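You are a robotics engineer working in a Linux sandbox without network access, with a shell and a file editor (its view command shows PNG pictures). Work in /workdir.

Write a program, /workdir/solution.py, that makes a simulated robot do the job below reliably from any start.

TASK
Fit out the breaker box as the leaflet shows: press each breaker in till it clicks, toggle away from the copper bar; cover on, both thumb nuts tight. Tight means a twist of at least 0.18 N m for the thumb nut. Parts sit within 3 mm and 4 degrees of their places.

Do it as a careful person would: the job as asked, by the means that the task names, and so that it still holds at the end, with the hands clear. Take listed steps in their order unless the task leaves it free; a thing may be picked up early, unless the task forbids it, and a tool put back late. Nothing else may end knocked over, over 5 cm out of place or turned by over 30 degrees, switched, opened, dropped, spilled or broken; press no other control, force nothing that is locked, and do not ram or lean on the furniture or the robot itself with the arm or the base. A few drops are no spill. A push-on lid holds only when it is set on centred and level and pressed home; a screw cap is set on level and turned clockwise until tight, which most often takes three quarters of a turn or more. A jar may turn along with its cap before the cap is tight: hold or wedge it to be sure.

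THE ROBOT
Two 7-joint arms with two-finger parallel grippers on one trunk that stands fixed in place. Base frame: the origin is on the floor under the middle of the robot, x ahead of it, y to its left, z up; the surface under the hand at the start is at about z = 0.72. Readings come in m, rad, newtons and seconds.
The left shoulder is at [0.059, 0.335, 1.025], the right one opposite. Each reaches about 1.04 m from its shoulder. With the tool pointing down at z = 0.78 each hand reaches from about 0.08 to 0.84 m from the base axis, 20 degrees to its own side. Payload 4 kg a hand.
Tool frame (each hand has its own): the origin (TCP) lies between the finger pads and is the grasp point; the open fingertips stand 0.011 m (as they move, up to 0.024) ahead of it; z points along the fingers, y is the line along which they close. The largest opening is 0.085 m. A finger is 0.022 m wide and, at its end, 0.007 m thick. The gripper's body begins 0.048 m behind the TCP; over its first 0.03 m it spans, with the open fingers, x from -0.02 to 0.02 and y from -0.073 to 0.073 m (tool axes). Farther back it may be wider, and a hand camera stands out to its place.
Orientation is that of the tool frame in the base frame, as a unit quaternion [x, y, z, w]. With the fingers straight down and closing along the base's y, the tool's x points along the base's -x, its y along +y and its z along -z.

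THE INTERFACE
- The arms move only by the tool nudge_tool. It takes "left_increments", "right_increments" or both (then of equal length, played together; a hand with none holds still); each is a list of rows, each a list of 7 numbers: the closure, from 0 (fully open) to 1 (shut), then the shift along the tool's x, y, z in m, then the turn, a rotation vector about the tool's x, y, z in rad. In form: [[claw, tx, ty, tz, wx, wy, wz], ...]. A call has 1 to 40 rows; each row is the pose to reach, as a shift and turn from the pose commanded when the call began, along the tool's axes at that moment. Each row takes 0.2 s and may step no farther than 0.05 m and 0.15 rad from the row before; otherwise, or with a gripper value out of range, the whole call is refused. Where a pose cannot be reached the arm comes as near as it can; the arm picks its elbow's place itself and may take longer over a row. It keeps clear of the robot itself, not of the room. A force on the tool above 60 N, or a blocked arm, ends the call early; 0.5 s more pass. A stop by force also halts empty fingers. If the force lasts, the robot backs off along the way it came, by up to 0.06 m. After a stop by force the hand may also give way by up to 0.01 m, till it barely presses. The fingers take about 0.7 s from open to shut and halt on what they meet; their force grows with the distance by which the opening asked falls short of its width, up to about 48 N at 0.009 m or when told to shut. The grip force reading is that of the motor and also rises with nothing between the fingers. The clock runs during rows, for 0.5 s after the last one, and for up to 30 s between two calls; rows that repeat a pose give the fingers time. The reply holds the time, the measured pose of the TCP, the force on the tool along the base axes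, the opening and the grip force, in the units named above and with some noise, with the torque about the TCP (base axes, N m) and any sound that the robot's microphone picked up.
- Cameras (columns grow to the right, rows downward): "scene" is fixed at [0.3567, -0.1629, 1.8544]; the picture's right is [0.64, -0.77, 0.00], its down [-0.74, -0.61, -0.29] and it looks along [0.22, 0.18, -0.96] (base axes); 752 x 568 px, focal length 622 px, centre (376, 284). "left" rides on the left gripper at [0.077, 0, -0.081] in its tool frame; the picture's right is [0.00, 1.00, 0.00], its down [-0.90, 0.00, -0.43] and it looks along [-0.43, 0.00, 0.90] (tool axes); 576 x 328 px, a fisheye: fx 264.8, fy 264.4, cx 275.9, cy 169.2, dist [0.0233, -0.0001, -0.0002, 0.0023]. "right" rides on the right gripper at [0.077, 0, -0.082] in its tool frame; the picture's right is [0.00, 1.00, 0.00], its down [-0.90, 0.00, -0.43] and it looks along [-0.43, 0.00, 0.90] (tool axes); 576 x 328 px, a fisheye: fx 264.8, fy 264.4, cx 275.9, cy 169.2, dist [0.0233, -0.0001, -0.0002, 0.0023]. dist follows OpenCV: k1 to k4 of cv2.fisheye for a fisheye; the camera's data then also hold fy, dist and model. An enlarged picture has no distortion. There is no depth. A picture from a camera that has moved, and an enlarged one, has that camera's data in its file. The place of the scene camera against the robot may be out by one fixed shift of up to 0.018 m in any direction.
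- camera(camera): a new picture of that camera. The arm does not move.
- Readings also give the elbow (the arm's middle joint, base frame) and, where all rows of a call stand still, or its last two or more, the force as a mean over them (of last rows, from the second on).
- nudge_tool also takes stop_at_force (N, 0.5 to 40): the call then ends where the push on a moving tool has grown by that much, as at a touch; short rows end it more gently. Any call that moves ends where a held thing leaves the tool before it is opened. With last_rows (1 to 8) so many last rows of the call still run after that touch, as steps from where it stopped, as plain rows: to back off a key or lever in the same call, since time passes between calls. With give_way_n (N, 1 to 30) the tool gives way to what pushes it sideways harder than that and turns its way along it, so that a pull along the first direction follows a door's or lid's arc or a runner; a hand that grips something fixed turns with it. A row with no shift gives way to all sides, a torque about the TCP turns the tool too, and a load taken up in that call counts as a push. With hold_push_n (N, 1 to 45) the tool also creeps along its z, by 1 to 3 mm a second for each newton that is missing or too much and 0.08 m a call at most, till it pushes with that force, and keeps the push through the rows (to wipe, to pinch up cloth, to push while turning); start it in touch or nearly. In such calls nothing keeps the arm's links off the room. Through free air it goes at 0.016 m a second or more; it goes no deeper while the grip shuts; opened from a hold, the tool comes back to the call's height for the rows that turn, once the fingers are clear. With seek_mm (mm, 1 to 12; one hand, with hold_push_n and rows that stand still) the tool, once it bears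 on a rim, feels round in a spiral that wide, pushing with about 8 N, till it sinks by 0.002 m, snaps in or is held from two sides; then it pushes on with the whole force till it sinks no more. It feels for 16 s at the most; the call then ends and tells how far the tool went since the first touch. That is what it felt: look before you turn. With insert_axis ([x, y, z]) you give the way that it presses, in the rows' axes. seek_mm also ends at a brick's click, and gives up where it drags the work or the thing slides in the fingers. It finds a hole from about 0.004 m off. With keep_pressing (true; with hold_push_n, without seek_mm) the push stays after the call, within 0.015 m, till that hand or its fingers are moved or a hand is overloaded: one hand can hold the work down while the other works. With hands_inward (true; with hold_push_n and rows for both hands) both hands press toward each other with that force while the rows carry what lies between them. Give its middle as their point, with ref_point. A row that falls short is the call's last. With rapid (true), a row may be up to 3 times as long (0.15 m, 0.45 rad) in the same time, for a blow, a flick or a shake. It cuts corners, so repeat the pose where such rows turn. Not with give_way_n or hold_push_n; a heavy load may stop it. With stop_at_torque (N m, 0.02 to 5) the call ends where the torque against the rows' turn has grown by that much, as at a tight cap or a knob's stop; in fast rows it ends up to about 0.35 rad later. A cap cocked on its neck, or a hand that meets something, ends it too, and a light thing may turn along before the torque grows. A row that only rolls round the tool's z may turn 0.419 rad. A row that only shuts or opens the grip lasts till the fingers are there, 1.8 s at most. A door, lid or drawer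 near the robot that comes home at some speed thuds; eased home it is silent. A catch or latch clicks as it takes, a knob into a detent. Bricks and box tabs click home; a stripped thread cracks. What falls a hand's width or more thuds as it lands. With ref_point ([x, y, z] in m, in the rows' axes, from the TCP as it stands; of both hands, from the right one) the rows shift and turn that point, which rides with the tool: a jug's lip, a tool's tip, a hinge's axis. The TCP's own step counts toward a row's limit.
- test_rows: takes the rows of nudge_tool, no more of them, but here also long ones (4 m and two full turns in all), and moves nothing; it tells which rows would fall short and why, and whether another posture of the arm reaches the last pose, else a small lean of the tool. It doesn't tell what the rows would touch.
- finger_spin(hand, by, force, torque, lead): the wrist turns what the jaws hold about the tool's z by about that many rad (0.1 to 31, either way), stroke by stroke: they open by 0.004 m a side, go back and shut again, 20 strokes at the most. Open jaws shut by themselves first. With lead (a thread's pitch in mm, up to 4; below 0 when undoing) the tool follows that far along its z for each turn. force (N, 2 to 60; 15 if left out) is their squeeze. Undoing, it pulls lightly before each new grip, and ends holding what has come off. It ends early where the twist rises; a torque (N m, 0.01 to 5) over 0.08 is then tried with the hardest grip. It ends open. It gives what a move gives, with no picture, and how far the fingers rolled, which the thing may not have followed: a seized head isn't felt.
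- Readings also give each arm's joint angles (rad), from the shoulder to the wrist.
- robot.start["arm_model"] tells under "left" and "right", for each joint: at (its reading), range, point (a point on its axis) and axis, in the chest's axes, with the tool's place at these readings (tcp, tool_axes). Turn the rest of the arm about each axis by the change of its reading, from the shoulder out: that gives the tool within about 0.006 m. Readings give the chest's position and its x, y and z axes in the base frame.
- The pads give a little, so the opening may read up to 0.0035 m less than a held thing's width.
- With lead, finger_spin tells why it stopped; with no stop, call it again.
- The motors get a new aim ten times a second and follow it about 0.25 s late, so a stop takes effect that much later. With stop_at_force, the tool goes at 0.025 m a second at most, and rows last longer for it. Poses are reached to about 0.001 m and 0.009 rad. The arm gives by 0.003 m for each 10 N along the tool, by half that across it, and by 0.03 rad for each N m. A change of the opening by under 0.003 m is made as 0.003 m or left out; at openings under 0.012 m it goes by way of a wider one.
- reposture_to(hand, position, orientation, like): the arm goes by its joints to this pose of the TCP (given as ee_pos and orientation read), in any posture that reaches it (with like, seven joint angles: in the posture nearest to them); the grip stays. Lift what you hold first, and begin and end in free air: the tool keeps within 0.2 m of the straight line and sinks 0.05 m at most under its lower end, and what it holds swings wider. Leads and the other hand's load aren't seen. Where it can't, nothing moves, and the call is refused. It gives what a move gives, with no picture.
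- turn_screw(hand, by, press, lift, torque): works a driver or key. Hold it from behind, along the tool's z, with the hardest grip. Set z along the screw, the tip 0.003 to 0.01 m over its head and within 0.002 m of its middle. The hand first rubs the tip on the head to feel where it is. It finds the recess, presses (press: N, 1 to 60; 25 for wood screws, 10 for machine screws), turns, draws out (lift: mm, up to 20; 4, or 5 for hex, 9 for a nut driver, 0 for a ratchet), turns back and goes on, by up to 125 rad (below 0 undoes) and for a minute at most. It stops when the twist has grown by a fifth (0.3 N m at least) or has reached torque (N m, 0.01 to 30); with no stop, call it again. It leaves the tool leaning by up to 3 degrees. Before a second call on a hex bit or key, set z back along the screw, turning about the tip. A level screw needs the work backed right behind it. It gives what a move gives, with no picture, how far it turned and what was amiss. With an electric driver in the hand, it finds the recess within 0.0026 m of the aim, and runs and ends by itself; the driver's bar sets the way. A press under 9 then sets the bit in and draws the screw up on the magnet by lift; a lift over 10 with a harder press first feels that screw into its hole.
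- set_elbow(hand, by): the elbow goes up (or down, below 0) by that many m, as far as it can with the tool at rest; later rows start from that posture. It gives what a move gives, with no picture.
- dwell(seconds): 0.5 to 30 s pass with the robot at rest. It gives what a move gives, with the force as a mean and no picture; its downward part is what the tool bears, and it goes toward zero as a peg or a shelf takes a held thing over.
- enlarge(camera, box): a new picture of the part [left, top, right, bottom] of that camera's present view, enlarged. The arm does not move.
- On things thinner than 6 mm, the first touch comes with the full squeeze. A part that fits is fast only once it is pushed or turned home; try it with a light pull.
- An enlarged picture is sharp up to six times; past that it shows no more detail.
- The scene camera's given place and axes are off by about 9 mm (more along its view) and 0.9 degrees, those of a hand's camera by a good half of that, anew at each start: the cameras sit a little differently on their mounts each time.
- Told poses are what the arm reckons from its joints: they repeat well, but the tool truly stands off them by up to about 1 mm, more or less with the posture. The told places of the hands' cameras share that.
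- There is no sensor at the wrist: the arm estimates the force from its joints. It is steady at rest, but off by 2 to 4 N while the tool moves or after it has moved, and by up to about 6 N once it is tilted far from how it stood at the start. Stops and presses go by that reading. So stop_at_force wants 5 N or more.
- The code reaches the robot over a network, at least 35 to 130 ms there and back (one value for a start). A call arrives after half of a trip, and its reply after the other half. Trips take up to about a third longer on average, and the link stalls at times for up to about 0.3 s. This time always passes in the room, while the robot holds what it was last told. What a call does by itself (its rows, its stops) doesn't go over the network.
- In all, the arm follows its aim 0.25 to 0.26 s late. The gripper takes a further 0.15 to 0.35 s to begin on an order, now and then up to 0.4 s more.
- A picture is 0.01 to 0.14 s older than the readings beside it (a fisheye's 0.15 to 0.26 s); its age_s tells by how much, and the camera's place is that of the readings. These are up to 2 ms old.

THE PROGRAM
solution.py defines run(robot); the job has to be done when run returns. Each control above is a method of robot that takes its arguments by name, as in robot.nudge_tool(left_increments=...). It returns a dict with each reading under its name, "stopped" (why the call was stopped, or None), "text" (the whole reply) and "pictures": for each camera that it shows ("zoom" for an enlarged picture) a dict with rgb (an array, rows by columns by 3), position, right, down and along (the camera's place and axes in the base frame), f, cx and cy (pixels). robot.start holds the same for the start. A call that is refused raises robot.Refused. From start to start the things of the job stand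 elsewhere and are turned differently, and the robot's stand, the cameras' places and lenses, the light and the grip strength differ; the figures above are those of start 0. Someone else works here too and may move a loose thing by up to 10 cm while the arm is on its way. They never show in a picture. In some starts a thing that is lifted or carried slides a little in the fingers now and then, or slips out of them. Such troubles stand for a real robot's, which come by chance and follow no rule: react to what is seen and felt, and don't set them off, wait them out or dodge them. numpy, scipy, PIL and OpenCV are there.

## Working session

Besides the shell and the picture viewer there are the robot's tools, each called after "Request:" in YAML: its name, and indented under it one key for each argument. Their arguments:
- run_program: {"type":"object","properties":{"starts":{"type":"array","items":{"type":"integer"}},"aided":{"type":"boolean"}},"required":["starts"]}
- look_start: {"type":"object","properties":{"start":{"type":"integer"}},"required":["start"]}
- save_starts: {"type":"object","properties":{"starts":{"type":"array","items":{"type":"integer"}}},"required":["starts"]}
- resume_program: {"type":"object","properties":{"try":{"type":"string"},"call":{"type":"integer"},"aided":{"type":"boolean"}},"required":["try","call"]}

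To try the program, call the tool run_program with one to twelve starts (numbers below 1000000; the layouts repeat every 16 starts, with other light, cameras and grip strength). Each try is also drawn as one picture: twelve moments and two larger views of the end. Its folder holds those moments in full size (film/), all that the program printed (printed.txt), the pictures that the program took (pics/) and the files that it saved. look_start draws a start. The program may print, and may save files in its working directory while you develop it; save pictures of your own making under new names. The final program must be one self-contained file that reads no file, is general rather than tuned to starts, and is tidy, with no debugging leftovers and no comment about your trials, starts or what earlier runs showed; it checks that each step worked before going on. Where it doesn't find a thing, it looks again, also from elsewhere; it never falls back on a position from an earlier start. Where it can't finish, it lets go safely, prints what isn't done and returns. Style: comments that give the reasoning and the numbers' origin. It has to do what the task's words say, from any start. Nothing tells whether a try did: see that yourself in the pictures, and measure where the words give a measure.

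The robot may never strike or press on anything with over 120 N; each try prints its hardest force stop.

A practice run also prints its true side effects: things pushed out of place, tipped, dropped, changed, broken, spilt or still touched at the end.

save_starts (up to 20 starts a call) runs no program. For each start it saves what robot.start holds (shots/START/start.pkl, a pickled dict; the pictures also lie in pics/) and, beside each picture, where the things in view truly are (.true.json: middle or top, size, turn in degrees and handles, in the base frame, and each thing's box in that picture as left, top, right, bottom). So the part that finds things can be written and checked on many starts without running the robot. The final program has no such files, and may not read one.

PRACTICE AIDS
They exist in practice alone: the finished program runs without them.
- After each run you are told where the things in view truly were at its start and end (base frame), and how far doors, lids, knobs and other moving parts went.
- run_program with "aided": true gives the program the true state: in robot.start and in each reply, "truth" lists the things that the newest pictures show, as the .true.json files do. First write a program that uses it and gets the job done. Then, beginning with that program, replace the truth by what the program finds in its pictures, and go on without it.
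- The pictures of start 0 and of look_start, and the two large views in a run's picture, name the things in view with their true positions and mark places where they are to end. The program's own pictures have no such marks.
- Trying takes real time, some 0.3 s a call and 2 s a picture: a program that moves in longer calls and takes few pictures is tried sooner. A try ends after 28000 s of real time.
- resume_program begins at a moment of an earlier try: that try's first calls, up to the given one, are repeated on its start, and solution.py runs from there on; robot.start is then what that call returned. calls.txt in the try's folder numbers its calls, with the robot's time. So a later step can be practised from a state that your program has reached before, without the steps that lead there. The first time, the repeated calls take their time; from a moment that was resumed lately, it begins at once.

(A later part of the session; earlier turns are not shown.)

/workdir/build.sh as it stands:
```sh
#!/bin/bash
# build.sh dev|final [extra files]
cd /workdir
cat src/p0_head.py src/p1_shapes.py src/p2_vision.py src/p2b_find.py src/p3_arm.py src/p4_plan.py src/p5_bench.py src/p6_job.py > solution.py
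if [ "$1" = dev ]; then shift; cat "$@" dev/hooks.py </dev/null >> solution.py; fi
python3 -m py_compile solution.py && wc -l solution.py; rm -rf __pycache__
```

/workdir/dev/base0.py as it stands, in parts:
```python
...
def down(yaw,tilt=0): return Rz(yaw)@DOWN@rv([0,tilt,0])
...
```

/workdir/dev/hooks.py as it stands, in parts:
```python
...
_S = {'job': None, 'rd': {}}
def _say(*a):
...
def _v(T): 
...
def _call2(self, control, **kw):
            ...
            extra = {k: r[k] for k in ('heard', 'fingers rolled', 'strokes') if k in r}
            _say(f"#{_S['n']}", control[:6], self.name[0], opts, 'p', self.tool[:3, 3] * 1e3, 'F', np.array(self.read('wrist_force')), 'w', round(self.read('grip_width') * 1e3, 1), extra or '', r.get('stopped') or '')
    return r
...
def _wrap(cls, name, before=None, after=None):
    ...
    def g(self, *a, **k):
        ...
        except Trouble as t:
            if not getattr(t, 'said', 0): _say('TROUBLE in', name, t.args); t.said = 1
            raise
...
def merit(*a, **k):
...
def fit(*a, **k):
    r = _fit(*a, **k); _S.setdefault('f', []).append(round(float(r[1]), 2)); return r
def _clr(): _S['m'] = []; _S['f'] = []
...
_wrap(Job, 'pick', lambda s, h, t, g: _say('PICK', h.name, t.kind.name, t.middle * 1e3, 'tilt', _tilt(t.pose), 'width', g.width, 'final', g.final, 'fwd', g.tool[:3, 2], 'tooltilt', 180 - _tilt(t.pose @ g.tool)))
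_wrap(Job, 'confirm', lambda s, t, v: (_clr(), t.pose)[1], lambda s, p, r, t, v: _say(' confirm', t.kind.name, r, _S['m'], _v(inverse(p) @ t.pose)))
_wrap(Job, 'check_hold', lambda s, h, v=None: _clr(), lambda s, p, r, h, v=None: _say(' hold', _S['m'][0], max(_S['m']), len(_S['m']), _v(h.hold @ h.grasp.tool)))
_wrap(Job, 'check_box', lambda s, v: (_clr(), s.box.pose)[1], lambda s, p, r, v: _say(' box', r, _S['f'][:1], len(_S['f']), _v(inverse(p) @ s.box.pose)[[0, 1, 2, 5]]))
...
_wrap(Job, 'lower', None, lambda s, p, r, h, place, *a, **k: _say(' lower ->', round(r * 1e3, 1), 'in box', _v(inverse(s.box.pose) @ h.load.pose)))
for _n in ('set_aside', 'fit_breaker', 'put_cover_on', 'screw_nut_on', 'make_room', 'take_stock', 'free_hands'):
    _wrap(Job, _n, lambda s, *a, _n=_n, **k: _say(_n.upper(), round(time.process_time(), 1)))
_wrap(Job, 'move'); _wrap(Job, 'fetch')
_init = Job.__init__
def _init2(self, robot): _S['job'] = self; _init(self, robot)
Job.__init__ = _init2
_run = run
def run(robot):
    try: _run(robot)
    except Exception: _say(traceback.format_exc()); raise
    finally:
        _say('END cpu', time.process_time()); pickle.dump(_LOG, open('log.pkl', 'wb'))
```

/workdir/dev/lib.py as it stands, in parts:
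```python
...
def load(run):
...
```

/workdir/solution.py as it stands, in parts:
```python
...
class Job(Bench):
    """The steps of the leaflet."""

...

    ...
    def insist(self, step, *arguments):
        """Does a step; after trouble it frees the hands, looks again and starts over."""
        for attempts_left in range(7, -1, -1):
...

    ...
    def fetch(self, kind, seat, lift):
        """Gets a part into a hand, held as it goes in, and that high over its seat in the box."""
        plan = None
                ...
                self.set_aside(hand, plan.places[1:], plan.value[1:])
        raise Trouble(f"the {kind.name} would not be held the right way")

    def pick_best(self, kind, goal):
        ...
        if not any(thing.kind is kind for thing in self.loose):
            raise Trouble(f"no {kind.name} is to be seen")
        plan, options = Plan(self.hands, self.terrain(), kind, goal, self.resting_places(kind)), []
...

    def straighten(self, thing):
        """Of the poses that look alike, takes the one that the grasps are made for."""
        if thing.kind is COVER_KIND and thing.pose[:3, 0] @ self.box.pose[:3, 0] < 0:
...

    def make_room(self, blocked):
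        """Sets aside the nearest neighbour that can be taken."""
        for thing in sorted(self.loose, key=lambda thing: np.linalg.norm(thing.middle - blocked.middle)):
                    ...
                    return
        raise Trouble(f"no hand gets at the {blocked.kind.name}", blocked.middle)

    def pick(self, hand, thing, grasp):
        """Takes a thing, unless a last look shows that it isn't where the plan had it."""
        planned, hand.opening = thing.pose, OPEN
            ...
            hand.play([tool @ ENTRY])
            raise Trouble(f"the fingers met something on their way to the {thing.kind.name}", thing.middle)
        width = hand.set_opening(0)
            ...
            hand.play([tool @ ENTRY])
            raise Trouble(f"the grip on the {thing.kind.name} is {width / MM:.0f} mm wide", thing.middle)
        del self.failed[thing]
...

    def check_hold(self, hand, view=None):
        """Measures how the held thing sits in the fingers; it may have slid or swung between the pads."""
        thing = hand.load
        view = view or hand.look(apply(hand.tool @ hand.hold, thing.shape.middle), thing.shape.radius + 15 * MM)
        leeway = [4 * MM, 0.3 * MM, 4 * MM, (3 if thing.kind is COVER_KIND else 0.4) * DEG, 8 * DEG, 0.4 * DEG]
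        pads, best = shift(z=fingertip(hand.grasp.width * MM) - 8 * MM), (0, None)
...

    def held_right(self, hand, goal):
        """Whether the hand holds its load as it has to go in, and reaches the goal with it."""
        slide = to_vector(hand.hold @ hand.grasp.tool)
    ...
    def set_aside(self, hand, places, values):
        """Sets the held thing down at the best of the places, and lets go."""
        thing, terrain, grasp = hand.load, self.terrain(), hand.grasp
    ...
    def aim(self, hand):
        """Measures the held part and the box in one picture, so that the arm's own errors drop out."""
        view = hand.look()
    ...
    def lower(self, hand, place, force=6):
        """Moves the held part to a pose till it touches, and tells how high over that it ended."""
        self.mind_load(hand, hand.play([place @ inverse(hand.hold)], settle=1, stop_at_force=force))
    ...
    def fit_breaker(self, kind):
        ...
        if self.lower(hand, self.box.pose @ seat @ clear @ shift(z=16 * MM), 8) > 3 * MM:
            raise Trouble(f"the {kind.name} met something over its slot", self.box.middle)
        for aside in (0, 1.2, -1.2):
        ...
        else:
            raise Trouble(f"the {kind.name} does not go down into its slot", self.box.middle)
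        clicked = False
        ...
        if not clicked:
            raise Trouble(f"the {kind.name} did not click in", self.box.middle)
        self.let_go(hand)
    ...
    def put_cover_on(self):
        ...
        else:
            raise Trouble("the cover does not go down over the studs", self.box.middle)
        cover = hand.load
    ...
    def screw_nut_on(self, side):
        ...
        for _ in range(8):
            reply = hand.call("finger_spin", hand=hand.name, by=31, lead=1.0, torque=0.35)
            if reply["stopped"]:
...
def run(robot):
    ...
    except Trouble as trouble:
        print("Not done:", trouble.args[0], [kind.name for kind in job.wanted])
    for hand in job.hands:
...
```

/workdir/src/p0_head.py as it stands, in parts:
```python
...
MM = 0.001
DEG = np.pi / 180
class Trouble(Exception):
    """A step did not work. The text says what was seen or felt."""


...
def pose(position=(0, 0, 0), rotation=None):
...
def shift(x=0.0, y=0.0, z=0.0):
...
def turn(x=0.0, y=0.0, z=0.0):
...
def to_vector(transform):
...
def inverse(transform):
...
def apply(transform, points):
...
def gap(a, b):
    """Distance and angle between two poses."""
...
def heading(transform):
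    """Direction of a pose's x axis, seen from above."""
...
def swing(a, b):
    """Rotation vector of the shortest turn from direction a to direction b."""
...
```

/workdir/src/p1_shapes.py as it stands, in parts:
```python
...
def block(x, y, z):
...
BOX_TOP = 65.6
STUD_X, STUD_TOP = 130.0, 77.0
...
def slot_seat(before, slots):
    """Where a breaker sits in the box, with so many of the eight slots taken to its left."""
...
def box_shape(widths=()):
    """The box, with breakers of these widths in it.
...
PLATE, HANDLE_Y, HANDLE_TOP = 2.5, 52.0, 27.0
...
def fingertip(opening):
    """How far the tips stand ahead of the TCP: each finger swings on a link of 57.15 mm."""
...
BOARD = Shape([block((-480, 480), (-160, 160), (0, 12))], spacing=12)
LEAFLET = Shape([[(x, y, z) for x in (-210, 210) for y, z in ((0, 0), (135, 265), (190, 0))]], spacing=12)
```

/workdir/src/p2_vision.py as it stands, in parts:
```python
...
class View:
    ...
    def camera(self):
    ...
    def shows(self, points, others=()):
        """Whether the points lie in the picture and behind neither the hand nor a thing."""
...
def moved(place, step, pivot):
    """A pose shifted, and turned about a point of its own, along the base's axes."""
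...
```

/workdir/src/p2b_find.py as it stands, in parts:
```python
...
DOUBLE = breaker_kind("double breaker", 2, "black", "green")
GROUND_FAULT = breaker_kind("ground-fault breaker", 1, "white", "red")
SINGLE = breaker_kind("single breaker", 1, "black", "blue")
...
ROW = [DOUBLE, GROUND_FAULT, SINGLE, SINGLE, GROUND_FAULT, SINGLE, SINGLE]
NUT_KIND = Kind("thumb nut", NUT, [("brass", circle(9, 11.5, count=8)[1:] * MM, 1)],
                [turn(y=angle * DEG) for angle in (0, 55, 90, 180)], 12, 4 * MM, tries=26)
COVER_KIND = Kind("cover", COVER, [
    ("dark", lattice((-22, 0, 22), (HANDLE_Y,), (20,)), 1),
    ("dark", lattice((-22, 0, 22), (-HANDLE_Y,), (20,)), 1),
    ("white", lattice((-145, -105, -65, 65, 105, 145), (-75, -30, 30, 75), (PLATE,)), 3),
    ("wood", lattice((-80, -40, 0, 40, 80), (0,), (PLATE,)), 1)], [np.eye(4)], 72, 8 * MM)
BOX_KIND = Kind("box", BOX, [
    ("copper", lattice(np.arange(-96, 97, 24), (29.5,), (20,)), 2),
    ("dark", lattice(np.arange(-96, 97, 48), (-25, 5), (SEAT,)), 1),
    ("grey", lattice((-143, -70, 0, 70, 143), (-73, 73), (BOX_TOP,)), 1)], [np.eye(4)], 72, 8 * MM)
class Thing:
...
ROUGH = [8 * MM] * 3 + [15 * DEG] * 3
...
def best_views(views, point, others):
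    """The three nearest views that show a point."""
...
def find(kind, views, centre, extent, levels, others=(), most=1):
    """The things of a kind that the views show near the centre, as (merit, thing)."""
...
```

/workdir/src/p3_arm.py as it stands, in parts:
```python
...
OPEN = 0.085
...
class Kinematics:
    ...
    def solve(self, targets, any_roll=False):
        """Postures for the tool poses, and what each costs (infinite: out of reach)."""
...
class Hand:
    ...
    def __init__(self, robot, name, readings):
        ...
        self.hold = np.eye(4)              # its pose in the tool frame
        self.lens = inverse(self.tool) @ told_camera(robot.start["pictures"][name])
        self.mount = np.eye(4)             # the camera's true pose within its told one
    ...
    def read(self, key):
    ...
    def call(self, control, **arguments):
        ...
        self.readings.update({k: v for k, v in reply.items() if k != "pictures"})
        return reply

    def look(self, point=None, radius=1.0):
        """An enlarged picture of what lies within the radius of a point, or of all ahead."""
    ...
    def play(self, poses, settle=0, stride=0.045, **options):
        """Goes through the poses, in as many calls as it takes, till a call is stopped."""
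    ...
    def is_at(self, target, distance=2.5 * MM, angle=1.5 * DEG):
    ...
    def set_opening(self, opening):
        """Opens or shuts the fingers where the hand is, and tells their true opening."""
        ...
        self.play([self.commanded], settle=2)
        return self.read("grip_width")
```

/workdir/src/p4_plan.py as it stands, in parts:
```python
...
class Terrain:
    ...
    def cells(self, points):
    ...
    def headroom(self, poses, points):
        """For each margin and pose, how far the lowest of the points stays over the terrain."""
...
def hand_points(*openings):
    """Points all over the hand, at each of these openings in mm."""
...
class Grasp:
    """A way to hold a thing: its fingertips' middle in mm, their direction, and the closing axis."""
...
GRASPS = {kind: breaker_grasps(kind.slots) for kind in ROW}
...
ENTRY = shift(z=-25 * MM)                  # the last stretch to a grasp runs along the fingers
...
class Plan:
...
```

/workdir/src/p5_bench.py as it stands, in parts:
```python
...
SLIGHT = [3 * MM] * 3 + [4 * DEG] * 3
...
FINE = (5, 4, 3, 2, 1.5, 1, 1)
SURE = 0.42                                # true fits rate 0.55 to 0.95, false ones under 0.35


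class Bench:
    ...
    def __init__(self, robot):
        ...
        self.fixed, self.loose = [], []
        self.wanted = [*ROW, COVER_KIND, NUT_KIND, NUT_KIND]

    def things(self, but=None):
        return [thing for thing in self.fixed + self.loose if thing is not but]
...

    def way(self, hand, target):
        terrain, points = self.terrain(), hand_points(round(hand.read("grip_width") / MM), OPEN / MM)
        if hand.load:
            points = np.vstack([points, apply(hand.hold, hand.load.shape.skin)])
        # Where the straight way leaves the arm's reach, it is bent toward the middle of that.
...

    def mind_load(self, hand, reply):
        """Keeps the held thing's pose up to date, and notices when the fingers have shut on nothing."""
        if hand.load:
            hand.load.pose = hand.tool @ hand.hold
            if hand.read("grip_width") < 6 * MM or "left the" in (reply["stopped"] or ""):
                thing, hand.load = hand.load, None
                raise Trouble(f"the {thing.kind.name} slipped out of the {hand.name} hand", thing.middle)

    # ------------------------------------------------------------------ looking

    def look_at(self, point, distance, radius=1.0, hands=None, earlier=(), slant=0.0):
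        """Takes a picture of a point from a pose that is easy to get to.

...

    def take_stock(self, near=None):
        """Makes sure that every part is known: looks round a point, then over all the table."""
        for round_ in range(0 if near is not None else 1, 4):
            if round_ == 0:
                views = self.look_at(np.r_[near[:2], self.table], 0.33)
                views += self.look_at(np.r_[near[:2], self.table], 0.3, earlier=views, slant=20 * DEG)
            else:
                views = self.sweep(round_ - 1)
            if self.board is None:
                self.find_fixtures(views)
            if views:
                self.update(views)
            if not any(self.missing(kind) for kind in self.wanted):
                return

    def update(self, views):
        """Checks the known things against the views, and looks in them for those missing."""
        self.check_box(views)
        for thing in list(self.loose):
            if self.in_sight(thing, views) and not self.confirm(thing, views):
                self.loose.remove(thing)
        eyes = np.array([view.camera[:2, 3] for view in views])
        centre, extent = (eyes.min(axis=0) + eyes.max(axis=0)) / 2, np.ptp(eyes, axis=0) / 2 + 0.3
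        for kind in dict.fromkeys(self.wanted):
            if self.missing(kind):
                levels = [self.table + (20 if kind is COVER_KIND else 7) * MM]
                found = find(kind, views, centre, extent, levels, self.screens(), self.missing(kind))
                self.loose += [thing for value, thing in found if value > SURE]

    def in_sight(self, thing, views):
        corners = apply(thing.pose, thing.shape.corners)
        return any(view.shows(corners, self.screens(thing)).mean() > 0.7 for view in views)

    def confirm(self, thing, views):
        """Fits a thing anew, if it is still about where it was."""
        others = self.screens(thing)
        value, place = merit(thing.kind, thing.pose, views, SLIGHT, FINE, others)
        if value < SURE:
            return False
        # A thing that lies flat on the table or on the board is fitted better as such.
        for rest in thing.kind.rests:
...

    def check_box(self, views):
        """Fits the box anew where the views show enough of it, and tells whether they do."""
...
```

```bash
cd /workdir && python3 - <<'E'
p='src/p0_head.py'; s=open(p).read()
s=s.replace('''    """A step did not work. The text says what was seen or felt."""
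''','''    """A step did not work. The text says what was seen or felt, and where is the place to look."""

    def __init__(self, text, where=None):
        super().__init__(text)
        self.where = where
''')
open(p,'w').write(s)

p='src/p3_arm.py'; s=open(p).read()
s=s.replace('''        self.lens = inverse(self.tool)''','''        self.clicked = False               # whether a click was heard since this was reset
        self.lens = inverse(self.tool)''')
s=s.replace('''        return reply

    def look(''','''        self.clicked |= "snap" in str(reply.get("heard"))
        return reply

    def look(''')
open(p,'w').write(s)

p='src/p5_bench.py'; s=open(p).read()
s=s.replace("SURE = 0.42                                # true fits rate 0.55 to 0.95, false ones under 0.35\n","")
s=s.replace('''        self.wanted = [*ROW, COVER_KIND, NUT_KIND, NUT_KIND]
''','''        self.wanted = [*ROW, COVER_KIND, NUT_KIND, NUT_KIND]
        self.overlooked = 0                # how many parts the last full search did not find
''')
s=s.replace('''    def way(self, hand, target):
''','''    def way(self, hand, target):
        if hand.is_at(target, 15 * MM, 10 * DEG):
            return np.array([hand.commanded, target])
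''')
a=s.index("    def mind_load"); b=s.index("    # ------------------------------------------------------------------ looking")
s=s[:a]+'''    def mind_load(self, hand, reply):
        """Keeps the held thing's pose up to date, and notices when the fingers have lost their grip."""
        thing = hand.load
        if thing:
            thing.pose = hand.tool @ hand.hold
            if ("left the tool" in (reply["stopped"] or "")
                    or hand.read("grip_width") < (hand.grasp.width - 6) * MM):
                if hand.set_opening(0) < 2 * MM:
                    hand.load = None
                raise Trouble(f"the {thing.kind.name} slipped in the {hand.name} hand", thing.middle)

'''+s[b:]
a=s.index("    def take_stock"); b=s.index("    def check_box")
s=s[:a]+'''    def take_stock(self, near=None):
        """Makes sure that every part is known: looks round a point, then over all the table."""
        if near is not None:
            views = self.look_at(np.r_[near[:2], self.table], 0.33)
            views += self.look_at(np.r_[near[:2], self.table], 0.3, earlier=views, slant=20 * DEG)
            self.update(views)
        for again in range(3):
            if sum(map(self.missing, set(self.wanted))) <= self.overlooked:
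                return
            views = self.sweep(again)
            if self.board is None:
                self.find_fixtures(views)
            self.update(views)
        self.overlooked = sum(map(self.missing, set(self.wanted)))

    def update(self, views):
        """Checks the known things against the views, and looks in them for those missing."""
        if not views:
            return
        self.check_box(views)
        for thing in list(self.loose):
            if self.in_sight(thing, views) and not self.confirm(thing, views):
                self.loose.remove(thing)
        eyes = np.array([view.camera[:2, 3] for view in views])
        centre, extent = (eyes.min(axis=0) + eyes.max(axis=0)) / 2, np.ptp(eyes, axis=0) / 2 + 0.3
        for kind in dict.fromkeys(self.wanted):
            if self.missing(kind):
                levels = [self.table + (20 if kind is COVER_KIND else 7) * MM]
                for _, thing in find(kind, views, centre, extent, levels, self.screens(), self.missing(kind)):
                    self.loose.append(thing)
                    self.confirm(thing, views)

    def in_sight(self, thing, views):
        corners = apply(thing.pose, thing.shape.corners)
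        return any(view.shows(corners, self.screens(thing)).mean() > 0.7 for view in views)

    def confirm(self, thing, views):
        """Fits a thing anew, if it is still about where it was."""
        kind, others = thing.kind, self.screens(thing)
        views = best_views(views, thing.middle, others)
        value, place = merit(kind, thing.pose, views, SLIGHT, FINE, others)
        # A nut looks much the same either way up, so it is always held against the other ways.
        if value < 0.8 or kind is NUT_KIND:
            low = apply(thing.pose, thing.shape.corners)[:, 2].min()
            rivals = find(kind, views, thing.middle, [thing.shape.radius + 20 * MM] * 2, [low], others)
            for rival_value, rival in ([merit(kind, thing.pose, views, ROUGH, (9, 6, 4, 2.5, 1.5, 1), others)]
                                       + [merit(kind, rival.pose, views, SLIGHT, FINE, others) for _, rival in rivals]):
                if rival_value > value + 0.04:
                    value, place = rival_value, rival
        if value < SURE:
            return False
        # One view tells little of height and tilt. So what may lie flat on the table or on
        # the board is taken to do so, unless that fits worse.
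        for rest in kind.rests:
            level = turn(*swing(place[:3, :3] @ rest[2, :3], (0, 0, 1)))
            if gap(level, np.eye(4))[1] < 8 * DEG:
                flat = moved(place, to_vector(level), thing.shape.middle)
                low = apply(flat, thing.shape.corners)[:, 2].min()
                floor = min((self.table, self.table + 12 * MM), key=lambda z: abs(z - low))
                flat = shift(z=(floor - low) * (abs(floor - low) < 4.5 * MM)) @ flat
                flat_value, flat = merit(kind, flat, views, FLAT, (3, 2, 1.5, 1), others)
                place = flat if flat_value > value - 0.04 else place
        thing.pose = place
        return True

'''+s[b:]
open(p,'w').write(s)
E
cat > src/p6_job.py <<'E'


# ---------------------------------------------------------------------------- handling

class Handler(Bench):
    """Picks things up, turns them round by way of the table, and sets them down."""

    def __init__(self, robot):
        super().__init__(robot)
        self.failed = {}                   # grasps that went wrong, by thing

    def free_spots(self, kind):
        """Spots on the bare table in front of the board, the nearest to the robot's middle first."""
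        terrain = self.terrain()
        along, across = kind.shape.radius + 10 * MM, min(kind.shape.radius + 10 * MM, 85 * MM)
        around = block(np.linspace(-along, along, 25), np.linspace(-across, across, 15), (0,))
        frames = [self.board.pose @ shift(x, -0.255) for x in np.arange(-7, 8) * 0.06]
        return sorted((frame[:3, 3] for frame in frames
                       if terrain.heights[terrain.cells(apply(frame, around))].max() < self.table + 1 * MM),
                      key=lambda spot: abs(spot[1]))[:6:2]

    def resting_places(self, kind):
        """Poses at those spots: upright, or on a side from which it can be stood up."""
        rests = [kind.rests[0], kind.rests[2]] if kind is NUT_KIND else kind.rests[:3]
        yaws = heading(self.board.pose) + np.arange(0, 360, 180 if kind is COVER_KIND else 45) * DEG
        return np.array([shift(spot[0], spot[1], self.table) @ turn(z=yaw)
                         @ shift(*-apply(rest, kind.shape.middle)[:2]) @ rest
                         for spot, rest, yaw in product(self.free_spots(kind), rests, yaws)]).reshape(-1, 4, 4)

    def fetch(self, kind, seat, lift):
        """Gets a part into a hand, held as it goes in, and that high over its seat in the box."""
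        for _ in range(12):
            goal = self.box.pose @ seat
            plan = Plan(self.hands, self.terrain(), kind, goal, self.resting_places(kind))
            hand = self.pick_best(plan, kind)
            for _ in range(4):
                if hand is None or not self.held_right(hand, goal):
                    break
                self.travel(hand, shift(z=lift) @ goal @ inverse(hand.hold))
                self.aim(hand)
                before, goal = goal, self.box.pose @ seat
                if self.held_right(hand, goal) and gap(before, goal)[0] < 8 * MM:
                    return hand
            if hand:
                self.set_aside(hand, plan.places[1:], plan.value[1:])
        raise Trouble(f"the {kind.name} would not be held the right way")

    def pick_best(self, plan, kind):
        """Picks up the part of a kind that is easiest to get to the plan's goal. Gives the hand."""
        options = []
        for thing in self.loose:
            if thing.kind is kind:
                self.straighten(thing)
                costs = plan.costs(self.terrain(thing), thing.pose[None])[:, :, 0] + plan.onward
                for hand, grasp in self.failed.get(thing, []):
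                    costs[self.hands.index(hand), plan.grasps.index(grasp)] += 3
                h, g = np.unravel_index(costs.argmin(), costs.shape)
                options.append((costs.min(), self.hands[h], thing, plan.grasps[g]))
        if not options:
            self.overlooked = 0
            raise Trouble(f"no {kind.name} is to be seen")
        cost, hand, thing, grasp = min(options, key=lambda option: option[0])
        if not np.isfinite(cost):
            return self.make_room(thing)
        return hand if self.pick(hand, thing, grasp) else None

    def straighten(self, thing):
        """Of the poses that look alike, takes the one that the grasps are made for."""
        if thing.kind is COVER_KIND and thing.pose[:3, 0] @ self.box.pose[:3, 0] < 0:
            thing.pose = thing.pose @ turn(z=np.pi)
        if thing.kind is NUT_KIND and abs(thing.pose[2, 2]) < 0.99:
            thing.pose = thing.pose @ turn(z=np.arctan2(thing.pose[2, 1], thing.pose[2, 0]))

    def make_room(self, blocked):
        """Sets aside the nearest neighbour that can be taken."""
        for thing in sorted(self.loose, key=lambda thing: np.linalg.norm(thing.middle - blocked.middle)):
            if thing is not blocked and np.linalg.norm(thing.middle - blocked.middle) < thing.shape.radius + 0.1:
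                places = self.resting_places(thing.kind)
                plan = Plan(self.hands, self.terrain(), thing.kind, self.box.pose, places)
                costs = (plan.costs(self.terrain(thing), thing.pose[None])[:, :, 0]
                         + plan.costs(self.terrain(), places).min(axis=2, initial=np.inf))
                if np.isfinite(costs.min()):
                    h, g = np.unravel_index(costs.argmin(), costs.shape)
                    if self.pick(self.hands[h], thing, plan.grasps[g]):
                        self.set_aside(self.hands[h], places, 0)
                    return
        raise Trouble(f"no hand gets at the {blocked.kind.name}", blocked.middle)

    def pick(self, hand, thing, grasp):
        """Takes a thing, unless a last look shows that it isn't where the plan had it."""
        planned, hand.opening = thing.pose, OPEN
        self.travel(hand, HOVER @ planned @ grasp.tool @ ENTRY)
        view = hand.look(thing.middle, thing.shape.radius + 25 * MM)
        if not self.confirm(thing, [view]):
            self.loose.remove(thing)
            self.take_stock(thing.middle)
            return False
        if thing.kind is NUT_KIND:         # any turn about its axis looks the same
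            thing.pose = thing.pose @ turn(z=heading(inverse(thing.pose) @ planned))
        if np.any(np.greater(gap(planned, thing.pose), (5 * MM, 6 * DEG))):
            return False
        tool = thing.pose @ grasp.tool
        hand.commanded, hand.opening = view.tool, grasp.opening * MM
        hand.play([shift(z=30 * MM) @ tool @ ENTRY], settle=3)
        hand.play([tool @ ENTRY, tool], settle=1, stop_at_force=8)
        self.failed.setdefault(thing, []).append((hand, grasp))
        if not hand.is_at(tool):
            hand.play([tool @ ENTRY])
            raise Trouble(f"the fingers met something on their way to the {thing.kind.name}", thing.middle)
        width = hand.set_opening(0)
        if abs(width - grasp.width * MM) > 4 * MM:
            hand.set_opening(grasp.opening * MM)
            hand.play([tool @ ENTRY])
            raise Trouble(f"the grip on the {thing.kind.name} is {width / MM:.0f} mm wide", thing.middle)
        del self.failed[thing]
        self.loose.remove(thing)
        hand.load, hand.hold, hand.grasp = thing, inverse(grasp.tool), grasp
        self.lift(hand, 35 * MM)
        self.check_hold(hand)
        return True

    def lift(self, hand, height):
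        """Goes straight up. What turns out to be caught is let go rather than torn at."""
        target = shift(z=height) @ hand.commanded
        self.mind_load(hand, hand.play([target], settle=1, stop_at_force=20))
        if hand.load and hand.tool[2, 3] < target[2, 3] - 8 * MM:
            thing = hand.load
            self.let_go(hand)
            raise Trouble(f"the {thing.kind.name} is caught on something", thing.middle)

    def check_hold(self, hand, view=None):
        """Measures how the held thing sits in the fingers; it may have slid or swung between the pads.

        Tells whether the picture showed that.
        """
        thing = hand.load
        view = view or hand.look(apply(hand.tool @ hand.hold, thing.shape.middle), thing.shape.radius + 20 * MM)
        leeway = [4 * MM, 0.3 * MM, 4 * MM, (3 if thing.kind is COVER_KIND else 0.4) * DEG, 8 * DEG, 0.4 * DEG]
        pads, best, hold = shift(z=fingertip(hand.grasp.width * MM) - 8 * MM), SURE - 0.05, None
        for angle, x, z in sorted(product((0, -11, 11, -24, 24, -42, 42), (0, -6, 6, -12, 12), (0, 6, -6, 12)),
                                  key=np.linalg.norm):
            guess = view.tool @ pads @ shift(x * MM, 0, z * MM) @ turn(y=angle * DEG) @ inverse(pads) @ hand.hold
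            place, support = fit(thing.shape, guess, [view], leeway, (4, 3, 2, 1, 0.7, 0.7), (), view.tool[:3, :3])
            if support > best + 0.05:      # the farther a guess, the less likely: it has to be clearly better
                best, hold = support, inverse(view.tool) @ place
            if best > 0.8:
                break
        if hold is not None:
            hand.hold, thing.pose = hold, view.tool @ hold
        return hold is not None

    def held_right(self, hand, goal):
        """Whether the hand holds its load as it has to go in, and reaches the goal with it."""
        slide = to_vector(hand.hold @ hand.grasp.tool)
        sideways, lean = (12 * MM, 10 * DEG) if hand.load.kind is COVER_KIND else (2 * MM, 4 * DEG)
        tool = goal @ inverse(hand.hold)
        return (hand.grasp.final and abs(slide[0]) < sideways and slide[2] < 4 * MM and abs(slide[4]) < lean
                and np.isfinite(hand.kinematics.solve([tool, HOVER @ tool])[1]).all())

    def set_aside(self, hand, places, values):
        """Sets the held thing down at the best of the places, and lets go."""
        thing, terrain, grasp = hand.load, self.terrain(), hand.grasp
        for _ in range(4):
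            hold = hand.hold
            costs = values + grasp_costs([hand], terrain, places @ inverse(hold), hand_points(grasp.width, grasp.opening))[0]
            if not np.isfinite(costs.min(initial=np.inf)):
                return self.put_down(hand)
            place = places[costs.argmin()]
            self.travel(hand, shift(z=25 * MM) @ place @ inverse(hold))
            self.check_hold(hand)
            if gap(hold, hand.hold)[1] < 3 * DEG:
                break
        hand.commanded = hand.tool
        height = self.lower(hand, shift(z=-1.5 * MM) @ place)
        self.let_go(hand)
        thing.pose = place
        self.loose.append(thing)
        if height > 10 * MM:
            raise Trouble(f"the {thing.kind.name} touched down too early", thing.middle)

    def put_down(self, hand):
        """Lowers whatever the fingers hold onto the table just as it hangs, and looks how it has come to lie."""
        thing, tilt = hand.load, pose(rotation=hand.tool[:3, :3])
        tools = [shift(spot[0], spot[1], self.table + 0.13) @ turn(z=yaw * DEG) @ tilt
                 for yaw in (0, 45, -45, 90, -90, 135, -135, 180) for spot in self.free_spots(thing.kind)]
        reached = [tool for tool in tools if np.isfinite(hand.kinematics.solve([tool, shift(z=-0.1) @ tool])[1]).all()]
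        if reached:
            self.travel(hand, reached[0])
        room = self.terrain().headroom([hand.commanded], hand_points(hand.grasp.width, hand.grasp.opening))[0, 0]
        hand.play([shift(z=2 * MM - room) @ hand.commanded], settle=1, stop_at_force=6)
        where = hand.tool[:3, 3]
        self.let_go(hand)
        self.take_stock(where)

    def let_go(self, hand):
        hand.set_opening(hand.grasp.opening * MM)
        hand.load, hand.commanded = None, hand.tool
        entry = hand.commanded @ ENTRY
        hand.play([entry, entry, HOVER @ entry], stride=0.02)

    def free_hands(self):
        """Takes both hands up from the work, and sets down what they hold."""
        for hand in self.hands:
            hand.commanded = hand.tool
            if hand.load and abs(hand.read("grip_width") / MM - hand.grasp.width) > 5:
                hand.grasp = Grasp((0, 0, 0), (0, 0, -1), (0, 1, 0), round(hand.read("grip_width") / MM), 0.0)
            if hand.tool[2, 3] < self.table + 0.19:
                self.lift(hand, self.table + 0.2 - hand.tool[2, 3])
            if hand.load and self.check_hold(hand):
                self.set_aside(hand, self.resting_places(hand.load.kind), 0)
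            elif hand.load:
                self.put_down(hand)

    def aim(self, hand):
        """Measures the held part and the box in one picture, so that the arm's own errors drop out."""
        view = hand.look()
        hand.commanded = view.tool
        if not self.check_hold(hand, view):
            raise Trouble(f"the {hand.load.kind.name} does not sit in the fingers as it should")
        if not self.check_box([view]):
            raise Trouble("the box is not where it was", self.box.middle)

    def lower(self, hand, place, force=6):
        """Moves the held part to a pose till it touches, and tells how high over that it ended."""
        self.mind_load(hand, hand.play([place @ inverse(hand.hold)], settle=1, stop_at_force=force))
        return hand.load.pose[2, 3] - place[2, 3]


# ---------------------------------------------------------------------------- the job

class Job(Handler):
    """The steps of the leaflet."""

    def __init__(self, robot):
        super().__init__(robot)
        self.widths = []                   # of the breakers that are in

    def prepare(self):
        self.find_box()
        self.take_stock()

    def insist(self, step):
        """Does a step; after trouble it frees the hands, looks again and starts over."""
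        trouble = None
        for _ in range(10):
            try:
                if trouble and self.board:
                    self.free_hands()
                    self.take_stock(trouble.where)
                return step()
            except Trouble as latest:
                print(f"Trouble: {latest}.")
                trouble = latest
        raise trouble

    def next_step(self):
        kind = self.wanted[0]
        {COVER_KIND: self.put_cover_on, NUT_KIND: self.screw_nut_on}.get(kind, self.fit_breaker)(kind)
        self.wanted.pop(0)

    def check_seat(self, hand, thing, seat):
        """Looks at a part that was just let go. One that is seen off its seat counts as loose again."""
        view, others = hand.look(), self.screens()
        self.check_box([view])
        thing.pose = self.box.pose @ seat
        place, support = fit(thing.shape, thing.pose, [view], SLIGHT, FINE, others)
        off = gap(moved(np.eye(4), to_vector(inverse(thing.pose) @ place), (0, 0, 0)), np.eye(4))
        if support < SURE or np.any(np.greater(off, (2.8 * MM, 3.5 * DEG))):
            raise Trouble(f"the {thing.kind.name} does not sit in its place", thing.middle)

    def fit_breaker(self, kind):
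        seat = shift(*slot_seat(sum(self.widths), kind.slots) * MM)
        hand = self.fetch(kind, seat, 85 * MM)
        breaker, hand.clicked = hand.load, False
        # It comes down 2.5 mm clear of its neighbour, to just over the 5.5 mm high dividers.
        clear = shift(2.5 * MM * bool(self.widths))
        if self.lower(hand, self.box.pose @ seat @ clear @ shift(z=16 * MM), 8) > 3 * MM:
            raise Trouble(f"the {kind.name} met something over its slot", self.box.middle)
        for aside in (0, 1.2, -1.2):
            self.aim(hand)
            goal = self.box.pose @ seat @ shift(aside * MM)
            if not self.held_right(hand, goal):
                raise Trouble(f"the {kind.name} has slid in the fingers")
            self.lower(hand, shift(z=10 * MM) @ goal, 10)
            if self.lower(hand, shift(z=-1 * MM) @ goal) < 5 * MM:
                break
            self.lower(hand, shift(z=16 * MM) @ goal @ clear, 20)
        else:
            raise Trouble(f"the {kind.name} does not go down into its slot", self.box.middle)
        for push in (14, 22, 30, 38, 45):
            if not hand.clicked:
                hand.play([hand.commanded], settle=7, hold_push_n=push)
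        if not hand.clicked:               # the arm gives 3 mm for 10 N, so this makes it 53 N
            hand.play([shift(z=-2.5 * MM) @ hand.commanded], settle=3)
        hand.play([hand.commanded], settle=9, hold_push_n=2)
        if not hand.clicked:
            raise Trouble(f"the {kind.name} did not click in", self.box.middle)
        self.let_go(hand)
        self.check_seat(hand, breaker, seat)
        self.widths.append(kind.slots)
        self.box.shape = box_shape(self.widths)

    def put_cover_on(self, kind):
        seat = shift(z=BOX_TOP * MM)
        self.check_box(self.look_at(self.box.middle, 0.28))
        hand = self.fetch(kind, seat, 32 * MM)
        for x, y in ((0, 0), (0, 1.2), (0, -1.2), (1.2, 0), (-1.2, 0)):
            goal = self.box.pose @ seat @ shift(x * MM, y * MM)
            self.lower(hand, shift(z=16 * MM) @ goal, 10)
            if self.lower(hand, shift(z=-1.5 * MM) @ goal) < 3.5 * MM:
                break
        else:
            raise Trouble("the cover does not go down over the studs", self.box.middle)
        cover = hand.load
        self.let_go(hand)
        self.check_seat(hand, cover, seat)
        self.fixed.append(cover)

    def screw_nut_on(self, kind):
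        side = 1 if self.wanted.count(kind) == 1 else -1
        seat = shift(side * STUD_X * MM, 0, STUD_TOP * MM)
        hand = self.fetch(kind, seat, 25 * MM)
        goal = self.box.pose @ seat
        self.lower(hand, shift(z=6 * MM) @ goal, 10)
        self.lower(hand, shift(z=-5 * MM) @ goal)
        for _ in range(8):
            reply = hand.call("finger_spin", hand=hand.name, by=31, lead=1.0, torque=0.35)
            if reply["stopped"]:
                break
        hand.commanded, hand.opening = hand.tool, hand.read("grip_width")
        nut = hand.load
        self.let_go(hand)
        self.check_seat(hand, nut, shift(side * STUD_X * MM, 0, (BOX_TOP + PLATE) * MM))
        self.fixed.append(nut)


def run(robot):
    job = Job(robot)
    try:
        job.insist(job.prepare)
        while job.wanted:
            job.insist(job.next_step)
    except Trouble as trouble:
        print("Not done:", trouble, [kind.name for kind in job.wanted])
    for hand in job.hands:
        job.move(hand, job.berth(hand))
E
python3 - <<'E'
p='/workdir/dev/hooks.py'; s=open(p).read()
s=s.replace("_say('TROUBLE in', name, t.args)","_say('TROUBLE in', name, t.args, t.where is not None and t.where * 1e3)")
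s=s.replace("_wrap(Job, 'check_hold', lambda s, h, v=None: _clr(), lambda s, p, r, h, v=None: _say(' hold', _S['m'][0], max(_S['m']), len(_S['m']), _v(h.hold @ h.grasp.tool)))",
"_wrap(Job, 'check_hold', lambda s, h, v=None: _clr(), lambda s, p, r, h, v=None: _say(' hold', r, _S['f'][0], max(_S['f']), len(_S['f']), _v(h.hold @ h.grasp.tool)))\n_wrap(Job, 'check_seat', None, lambda s, p, r, h, t, seat: _say(' SEATED', t.kind.name, _S['f'][-1], _v(inverse(t.pose) @ _S['last'])))")
s=s.replace("_S.setdefault('f', []).append(round(float(r[1]), 2)); return r","_S.setdefault('f', []).append(round(float(r[1]), 2)); _S['last'] = r[0]; return r")
s=s.replace("r, _S['m'], _v(inverse(p) @ t.pose)))","r, _S['m'][0], len(_S['m']), _S['m'][-2:], _v(inverse(p) @ t.pose)))")
s=s.replace("'take_stock', 'free_hands')","'take_stock', 'free_hands', 'put_down')")
s=s.replace("r.get('stopped') or '')","(r.get('stopped') or '')[:75].replace('the force on the tool changed by as much as was asked','TOUCH').replace('stopped in ','').split(';')[0])")
s=s.replace("_init = Job.__init__",'''_KINDS = {k.name: k for k in (DOUBLE, GROUND_FAULT, SINGLE, NUT_KIND, COVER_KIND, BOX_KIND)}
def _name(t): return t.kind.name if t.kind else ('board' if t.shape is BOARD else 'leaflet')
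def _snap(job, tag=''):
    st = dict(table=job.table, widths=list(job.widths), wanted=[k.name for k in job.wanted], n=_S['n'],
              fixed=[(_name(t), t.pose) for t in job.fixed], loose=[(_name(t), t.pose) for t in job.loose], readings=dict(job.hands[0].readings),
              hands=[dict(mount=h.mount, balance=h.balance, commanded=h.commanded, opening=h.opening, hold=h.hold, load=h.load and (h.load.kind.name, GRASPS[h.load.kind].index(h.grasp))) for h in job.hands])
    st['readings'].pop('truth', None)
    _S.setdefault('snaps', {})[_S['n']] = st
    _say('SNAP', _S['n'], tag)
def _restore(robot, run, n):
    D = pickle.load(open(f'/workdir/runs/{run}/snaps.pkl', 'rb')); st = D[n]
    class R:
        start = D['start']
        def __getattr__(s, k): return getattr(robot, k)
    job = Job(R()); job.table, job.widths, job.wanted = st['table'], st['widths'], [_KINDS[k] for k in st['wanted']]
    mk = lambda n, p: Thing(_KINDS.get(n), p, {'board': BOARD, 'leaflet': LEAFLET, 'box': box_shape(job.widths)}.get(n))
    job.fixed, job.loose = [mk(*a) for a in st['fixed']], [mk(*a) for a in st['loose']]
    job.box, job.board = job.fixed[:2]; job.hands[0].readings.update(st['readings']); _S['n'] = n; _S['start'] = D['start']
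    for h, d in zip(job.hands, st['hands']):
        ld = d.pop('load'); h.__dict__.update(d)
        if ld: h.load = Thing(_KINDS[ld[0]], h.tool @ h.hold); h.grasp = GRASPS[h.load.kind][ld[1]]
    return job
_wrap(Job, 'next_step', lambda s: _snap(s, s.wanted[0].name))
_wrap(Job, 'fetch', None, lambda s, p, r, *a: _snap(s, 'fetched'))
_init = Job.__init__''')
s=s.replace("def _init2(self, robot): _S['job'] = self; _init(self, robot)","def _init2(self, robot): _S['job'] = self; _S['start'] = robot.start; _init(self, robot)")
s=s.replace("    try: _run(robot)\n","    try: globals().get('_test', _run)(robot)\n")
s=s.replace("pickle.dump(_LOG, open('log.pkl', 'wb'))","pickle.dump(_LOG, open('log.pkl', 'wb')); pickle.dump({**_S.get('snaps', {}), 'start': _S['start']}, open('snaps.pkl', 'wb'))")
s=s.replace("_wrap(Job, 'move'); _wrap(Job, 'fetch')","[_wrap(Job, _n) for _n in ('move', 'aim', 'lift', 'mind_load')]")
open(p,'w').write(s)
E
./build.sh dev; du -sh runs/009_start0; df -h /workdir | tail -1
```

```text
1797 solution.py
185M	runs/009_start0
/dev/vda        252G  2.0G   80G   3% /
```

```bash
cd /workdir && python3 - <<'E'
p='src/p6_job.py'; s=open(p).read()
s=s.replace('''        off = gap(moved(np.eye(4), to_vector(inverse(thing.pose) @ place), (0, 0, 0)), np.eye(4))
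''','''        off = np.linalg.norm(apply(place, thing.shape.middle) - thing.middle), gap(thing.pose, place)[1]
''')
open(p,'w').write(s)
E
./build.sh dev
```

```text
1797 solution.py
```

Request:
run_program:
  starts: [17,19,29]
  aided: true

```text
start 17: the program ran to its end; ended at 1294 s after 617 calls; force stops 0; side effects: none; picture: runs/010_start17/film.png
truly, at the start (base frame, m): breaker cover middle [0.595, -0.26, 0.753], turned -90.0 degrees; double breaker middle [0.829, 0.3, 0.751], turned -5.0 degrees; ground-fault breaker middle [0.541, 0.533, 0.742], turned 90.0 degrees; single breaker middle [0.741, 0.49, 0.744], turned 162.0 degrees; single breaker middle [0.744, 0.289, 0.744], turned 122.0 degrees; ground-fault breaker middle [0.684, 0.404, 0.744], turned 92.0 degrees; single breaker middle [0.648, 0.327, 0.744], turned 128.0 degrees; single breaker middle [0.459, 0.257, 0.74], turned -180.0 degrees; thumb nut middle [0.734, -0.071, 0.74], turned -94.0 degrees; thumb nut middle [0.765, -0.21, 0.74], turned 83.0 degrees; breaker box middle [0.595, 0.08, 0.771], turned -90.0 degrees; breaker box kit board middle [0.64, 0.04, 0.73], turned -90.0 degrees
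truly, at the end (base frame, m): breaker cover middle [0.595, -0.26, 0.753], turned -90.0 degrees; double breaker middle [0.579, 0.163, 0.782], turned -87.0 degrees; ground-fault breaker middle [0.541, 0.533, 0.742], turned 90.0 degrees; single breaker middle [0.741, 0.49, 0.744], turned 163.0 degrees; single breaker middle [0.744, 0.289, 0.744], turned 124.0 degrees; ground-fault breaker middle [0.684, 0.404, 0.744], turned 95.0 degrees; single breaker middle [0.648, 0.327, 0.744], turned 130.0 degrees; single breaker middle [0.459, 0.257, 0.74], turned -180.0 degrees; thumb nut middle [0.734, -0.071, 0.74], turned -94.0 degrees; thumb nut middle [0.765, -0.21, 0.74], turned 83.0 degrees
Trouble: the double breaker does not sit in its place.
Trouble: the double breaker is caught on something.
Trouble: the double breaker is caught on something.
Trouble: the double breaker is caught on something.
Trouble: the double breaker is caught on something.
Trouble: no double breaker is to be seen.
Trouble: the double breaker is caught on something.
Trouble: the double breaker is caught on something.
Trouble: the double breaker is caught on something.
Trouble: the double breaker is caught on something.
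Not done: the double breaker is caught on something ['double breaker', 'ground-fault breaker', 'single breaker', 'single breaker', 'ground-fault breaker', 'single breaker', 'single breaker', 'cover', 'thumb nut', 'thumb nut']

start 19: the program ran to its end; ended at 1147 s after 519 calls; force stops 0; side effects: none; picture: runs/010_start19/film.png
truly, at the start (base frame, m): breaker cover middle [0.595, -0.31, 0.753], turned -90.0 degrees; double breaker middle [0.759, 0.465, 0.757], turned 125.0 degrees; ground-fault breaker middle [0.632, 0.477, 0.743], turned 90.0 degrees; single breaker middle [0.525, 0.24, 0.744], turned -39.0 degrees; single breaker middle [0.698, 0.289, 0.744], turned -141.0 degrees; ground-fault breaker middle [0.66, 0.228, 0.744], turned -89.0 degrees; single breaker middle [0.551, 0.369, 0.744], turned -58.0 degrees; single breaker middle [0.658, 0.386, 0.744], turned -88.0 degrees; thumb nut middle [0.758, -0.385, 0.74], turned 0.0 degrees; thumb nut middle [0.816, -0.351, 0.733], turned -86.0 degrees; breaker box middle [0.595, 0.03, 0.771], turned -90.0 degrees; breaker box kit board middle [0.64, -0.01, 0.73], turned -90.0 degrees; breaker box leaflet middle [0.903, -0.01, 0.853], turned -90.0 degrees
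truly, at the end (base frame, m): breaker cover middle [0.595, -0.31, 0.753], turned -90.0 degrees; double breaker middle [0.575, 0.113, 0.782], turned -86.0 degrees; ground-fault breaker middle [0.632, 0.477, 0.743], turned 90.0 degrees; single breaker middle [0.525, 0.24, 0.744], turned -43.0 degrees; single breaker middle [0.699, 0.29, 0.744], turned -143.0 degrees; ground-fault breaker middle [0.658, 0.231, 0.744], turned -99.0 degrees; single breaker middle [0.551, 0.369, 0.744], turned -63.0 degrees; single breaker middle [0.658, 0.386, 0.744], turned -93.0 degrees; thumb nut middle [0.758, -0.385, 0.74], turned -1.0 degrees; thumb nut middle [0.816, -0.351, 0.733], turned -86.0 degrees
Trouble: the double breaker does not sit in its place.
Trouble: the double breaker is caught on something.
Trouble: the double breaker is caught on something.
Trouble: the double breaker is caught on something.
Trouble: the double breaker is caught on something.
Trouble: the double breaker is caught on something.
Trouble: the double breaker is caught on something.
Trouble: the double breaker is caught on something.
Trouble: the double breaker is caught on something.
Trouble: the double breaker is caught on something.
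Not done: the double breaker is caught on something ['double breaker', 'ground-fault breaker', 'single breaker', 'single breaker', 'ground-fault breaker', 'single breaker', 'single breaker', 'cover', 'thumb nut', 'thumb nut']

start 29: the program ran to its end; ended at 2205 s after 1115 calls; force stops 0; side effects: breaker single is still touched; picture: runs/010_start29/film.png
truly, at the start (base frame, m): breaker cover middle [0.595, -0.41, 0.753], turned -90.0 degrees; double breaker middle [0.692, 0.251, 0.757], turned 26.0 degrees; ground-fault breaker middle [0.604, 0.188, 0.744], turned -152.0 degrees; single breaker middle [0.628, 0.39, 0.74], turned 90.0 degrees; single breaker middle [0.662, 0.124, 0.744], turned -95.0 degrees; ground-fault breaker middle [0.461, 0.083, 0.74], turned -180.0 degrees; single breaker middle [0.458, 0.204, 0.739], turned 180.0 degrees; single breaker middle [0.8, 0.177, 0.744], turned 0.0 degrees; thumb nut middle [0.75, -0.223, 0.74], turned 164.0 degrees; thumb nut middle [0.811, -0.385, 0.733], turned -147.0 degrees; breaker box middle [0.595, -0.07, 0.771], turned -90.0 degrees; breaker box kit board middle [0.64, -0.11, 0.73], turned -90.0 degrees
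truly, at the end (base frame, m): breaker cover middle [0.595, -0.41, 0.753], turned -90.0 degrees; double breaker middle [0.587, 0.011, 0.782], turned -88.0 degrees; ground-fault breaker middle [0.604, 0.188, 0.744], turned -153.0 degrees; single breaker middle [0.378, -0.47, 0.983], turned -90.0 degrees; single breaker middle [0.588, -0.052, 0.782], turned -89.0 degrees; ground-fault breaker middle [0.588, -0.027, 0.782], turned -89.0 degrees; single breaker middle [0.458, 0.204, 0.739], turned 180.0 degrees; single breaker middle [0.8, 0.177, 0.744], turned 0.0 degrees; thumb nut middle [0.75, -0.223, 0.74], turned 164.0 degrees; thumb nut middle [0.81, -0.388, 0.732], turned -140.0 degrees
Trouble: the grip on the double breaker is 0 mm wide.
Trouble: the double breaker does not sit in its place.
Trouble: no double breaker is to be seen.
Trouble: the double breaker is caught on something.
Trouble: no double breaker is to be seen.
Trouble: the double breaker is caught on something.
Trouble: the double breaker is caught on something.
Trouble: no double breaker is to be seen.
Trouble: the ground-fault breaker has slid in the fingers.
Trouble: the ground-fault breaker has slid in the fingers.
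Trouble: the single breaker does not sit in its place.
Trouble: the single breaker met something over its slot.
Trouble: the single breaker met something over its slot.
Trouble: the single breaker met something over its slot.
Trouble: the single breaker met something over its slot.
Trouble: the single breaker met something over its slot.
Trouble: the single breaker met something over its slot.
Trouble: the single breaker met something over its slot.
Trouble: the single breaker met something over its slot.
Trouble: the single breaker met something over its slot.
Not done: the single breaker met something over its slot ['single breaker', 'single breaker', 'ground-fault breaker', 'single breaker', 'single breaker', 'cover', 'thumb nut', 'thumb nut']
```

```bash
cd /workdir && for s in 17 19 29; do echo == $s; grep -B9 -m1 "does not sit in its place" runs/010_start$s/log.txt | cut -c1-170; done; grep SEATED runs/010_start29/log.txt; grep -B3 "single breaker does not sit" runs/010_start29/log.txt | cut -c1-170
```

```text
== 17
  159.2 #71 nudge_ l {'stop_at_force': 6} p [594.8 155.6 821.9] F [ 1.2 -0.4 -0.9] w 39.9  row 2 (left hand): the force on the tool changed by as much as w
  159.2  lower -> 3.7 in box [-76.9  -0.2  14.7  -0.1  -0.3   0.2]
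  161.4 #72 nudge_ l {'hold_push_n': 14} p [595.3 155.7 822. ] F [-3.   1.3 11.3] w 39.9  
  163.6 #73 nudge_ l {'hold_push_n': 22} p [595.4 155.8 821.9] F [-6.4  1.8 19. ] w 39.9  
  165.8 #74 nudge_ l {'hold_push_n': 30} p [595.6 155.7 821.7] F [-7.9  4.9 28. ] w 39.9  
  168.0 #75 nudge_ l {'hold_push_n': 38} p [595.  155.6 820.7] F [-11.5   4.6  35.2] w 39.9 {'heard': 'snap'} 
  170.6 #76 nudge_ l {'hold_push_n': 2} p [595.  155.6 820.7] F [ 0.7  0.5 -0.6] w 39.9  
  173.8 #79 pic 24 l check_seat g
  173.8  box True [0.94] 1 [-0.2  0.3  0.4 -0. ]
  173.8 TROUBLE in check_seat ('the double breaker does not sit in its place',) [595.2 154.2 781.6]
== 19
  247.6 #114 nudge_ l {'stop_at_force': 6} p [594.7 105.6 820.4] F [ 0.2 -0.4 -1.8] w 40.0  row 2 (left hand): the force on the tool changed by as much as w
  247.6  lower -> 3.7 in box [-76.5  -0.1  14.7   0.3  -0.   -0. ]
  249.9 #115 nudge_ l {'hold_push_n': 14} p [595.3 105.9 820.1] F [-3.8  1.8 11.9] w 40.0  
  252.1 #116 nudge_ l {'hold_push_n': 22} p [595.5 105.8 820. ] F [-6.4  2.9 19.5] w 40.0  
  254.4 #117 nudge_ l {'hold_push_n': 30} p [595.6 105.7 819.9] F [-7.8  3.4 27.2] w 40.0  
  256.7 #118 nudge_ l {'hold_push_n': 38} p [595.  106.4 818.9] F [-12.8   5.9  35.6] w 40.0 {'heard': 'snap'} 
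  259.3 #119 nudge_ l {'hold_push_n': 2} p [595.  106.4 818.9] F [ 1.3 -1.4 -0.3] w 40.0  
  263.0 #122 pic 42 l check_seat g
  263.0  box True [0.88] 1 [-1.4  0.1 -0.8 -0. ]
  263.0 TROUBLE in check_seat ('the double breaker does not sit in its place',) [595.5 107.  780. ]
== 29
  234.0  lower -> -0.5 in box [-77.4  -0.4  21.5   0.1   0.2   0.1]
  235.2 #111 nudge_ r {'stop_at_force': 6} p [594.1   5.2 821.3] F [ 0.2  0.9 -1.2] w 40.0  row 2 (right hand): the force on the tool changed by as much as 
  235.2  lower -> 4.3 in box [-78.2  -0.   15.3   0.5   0.5   0.1]
  237.4 #112 nudge_ r {'hold_push_n': 14} p [594.8   6.1 820.9] F [-2.  -0.4 11.7] w 40.0  
  239.7 #113 nudge_ r {'hold_push_n': 22} p [594.9   6.4 820.8] F [-4.3 -2.5 19. ] w 40.0  
  241.9 #114 nudge_ r {'hold_push_n': 30} p [594.6   6.4 819.7] F [-5.1 -4.  27. ] w 40.0 {'heard': 'snap'} 
  244.5 #115 nudge_ r {'hold_push_n': 2} p [594.6   6.3 819.7] F [ 3.7  3.  -0.1] w 40.0  
  247.9 #118 pic 43 r check_seat g
  247.9  box True [0.68] 1 [ 1.3 -0.2 -0.3 -0.1]
  247.9 TROUBLE in check_seat ('the double breaker does not sit in its place',) [594.7   3.4 780.9]
 1324.7  SEATED double breaker 0.7 [-0.4  0.3  2.  -0.   0.1  0.1]
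 1540.8  SEATED ground-fault breaker 0.95 [ 1.4 -0.1  1.6 -0.2 -1.3 -0. ]
 1621.4 #812 nudge_ r {'hold_push_n': 2} p [588.4 -51.5 820.2] F [-0.4  0.9  0.2] w 40.0  
 1624.8 #815 pic 313 r check_seat g
 1624.8  box True [0.83] 1 [-0.5 -0.3 -1.7  0.1]
 1624.8 TROUBLE in check_seat ('the single breaker does not sit in its place',) [587.4 -50.6 779.4]
```

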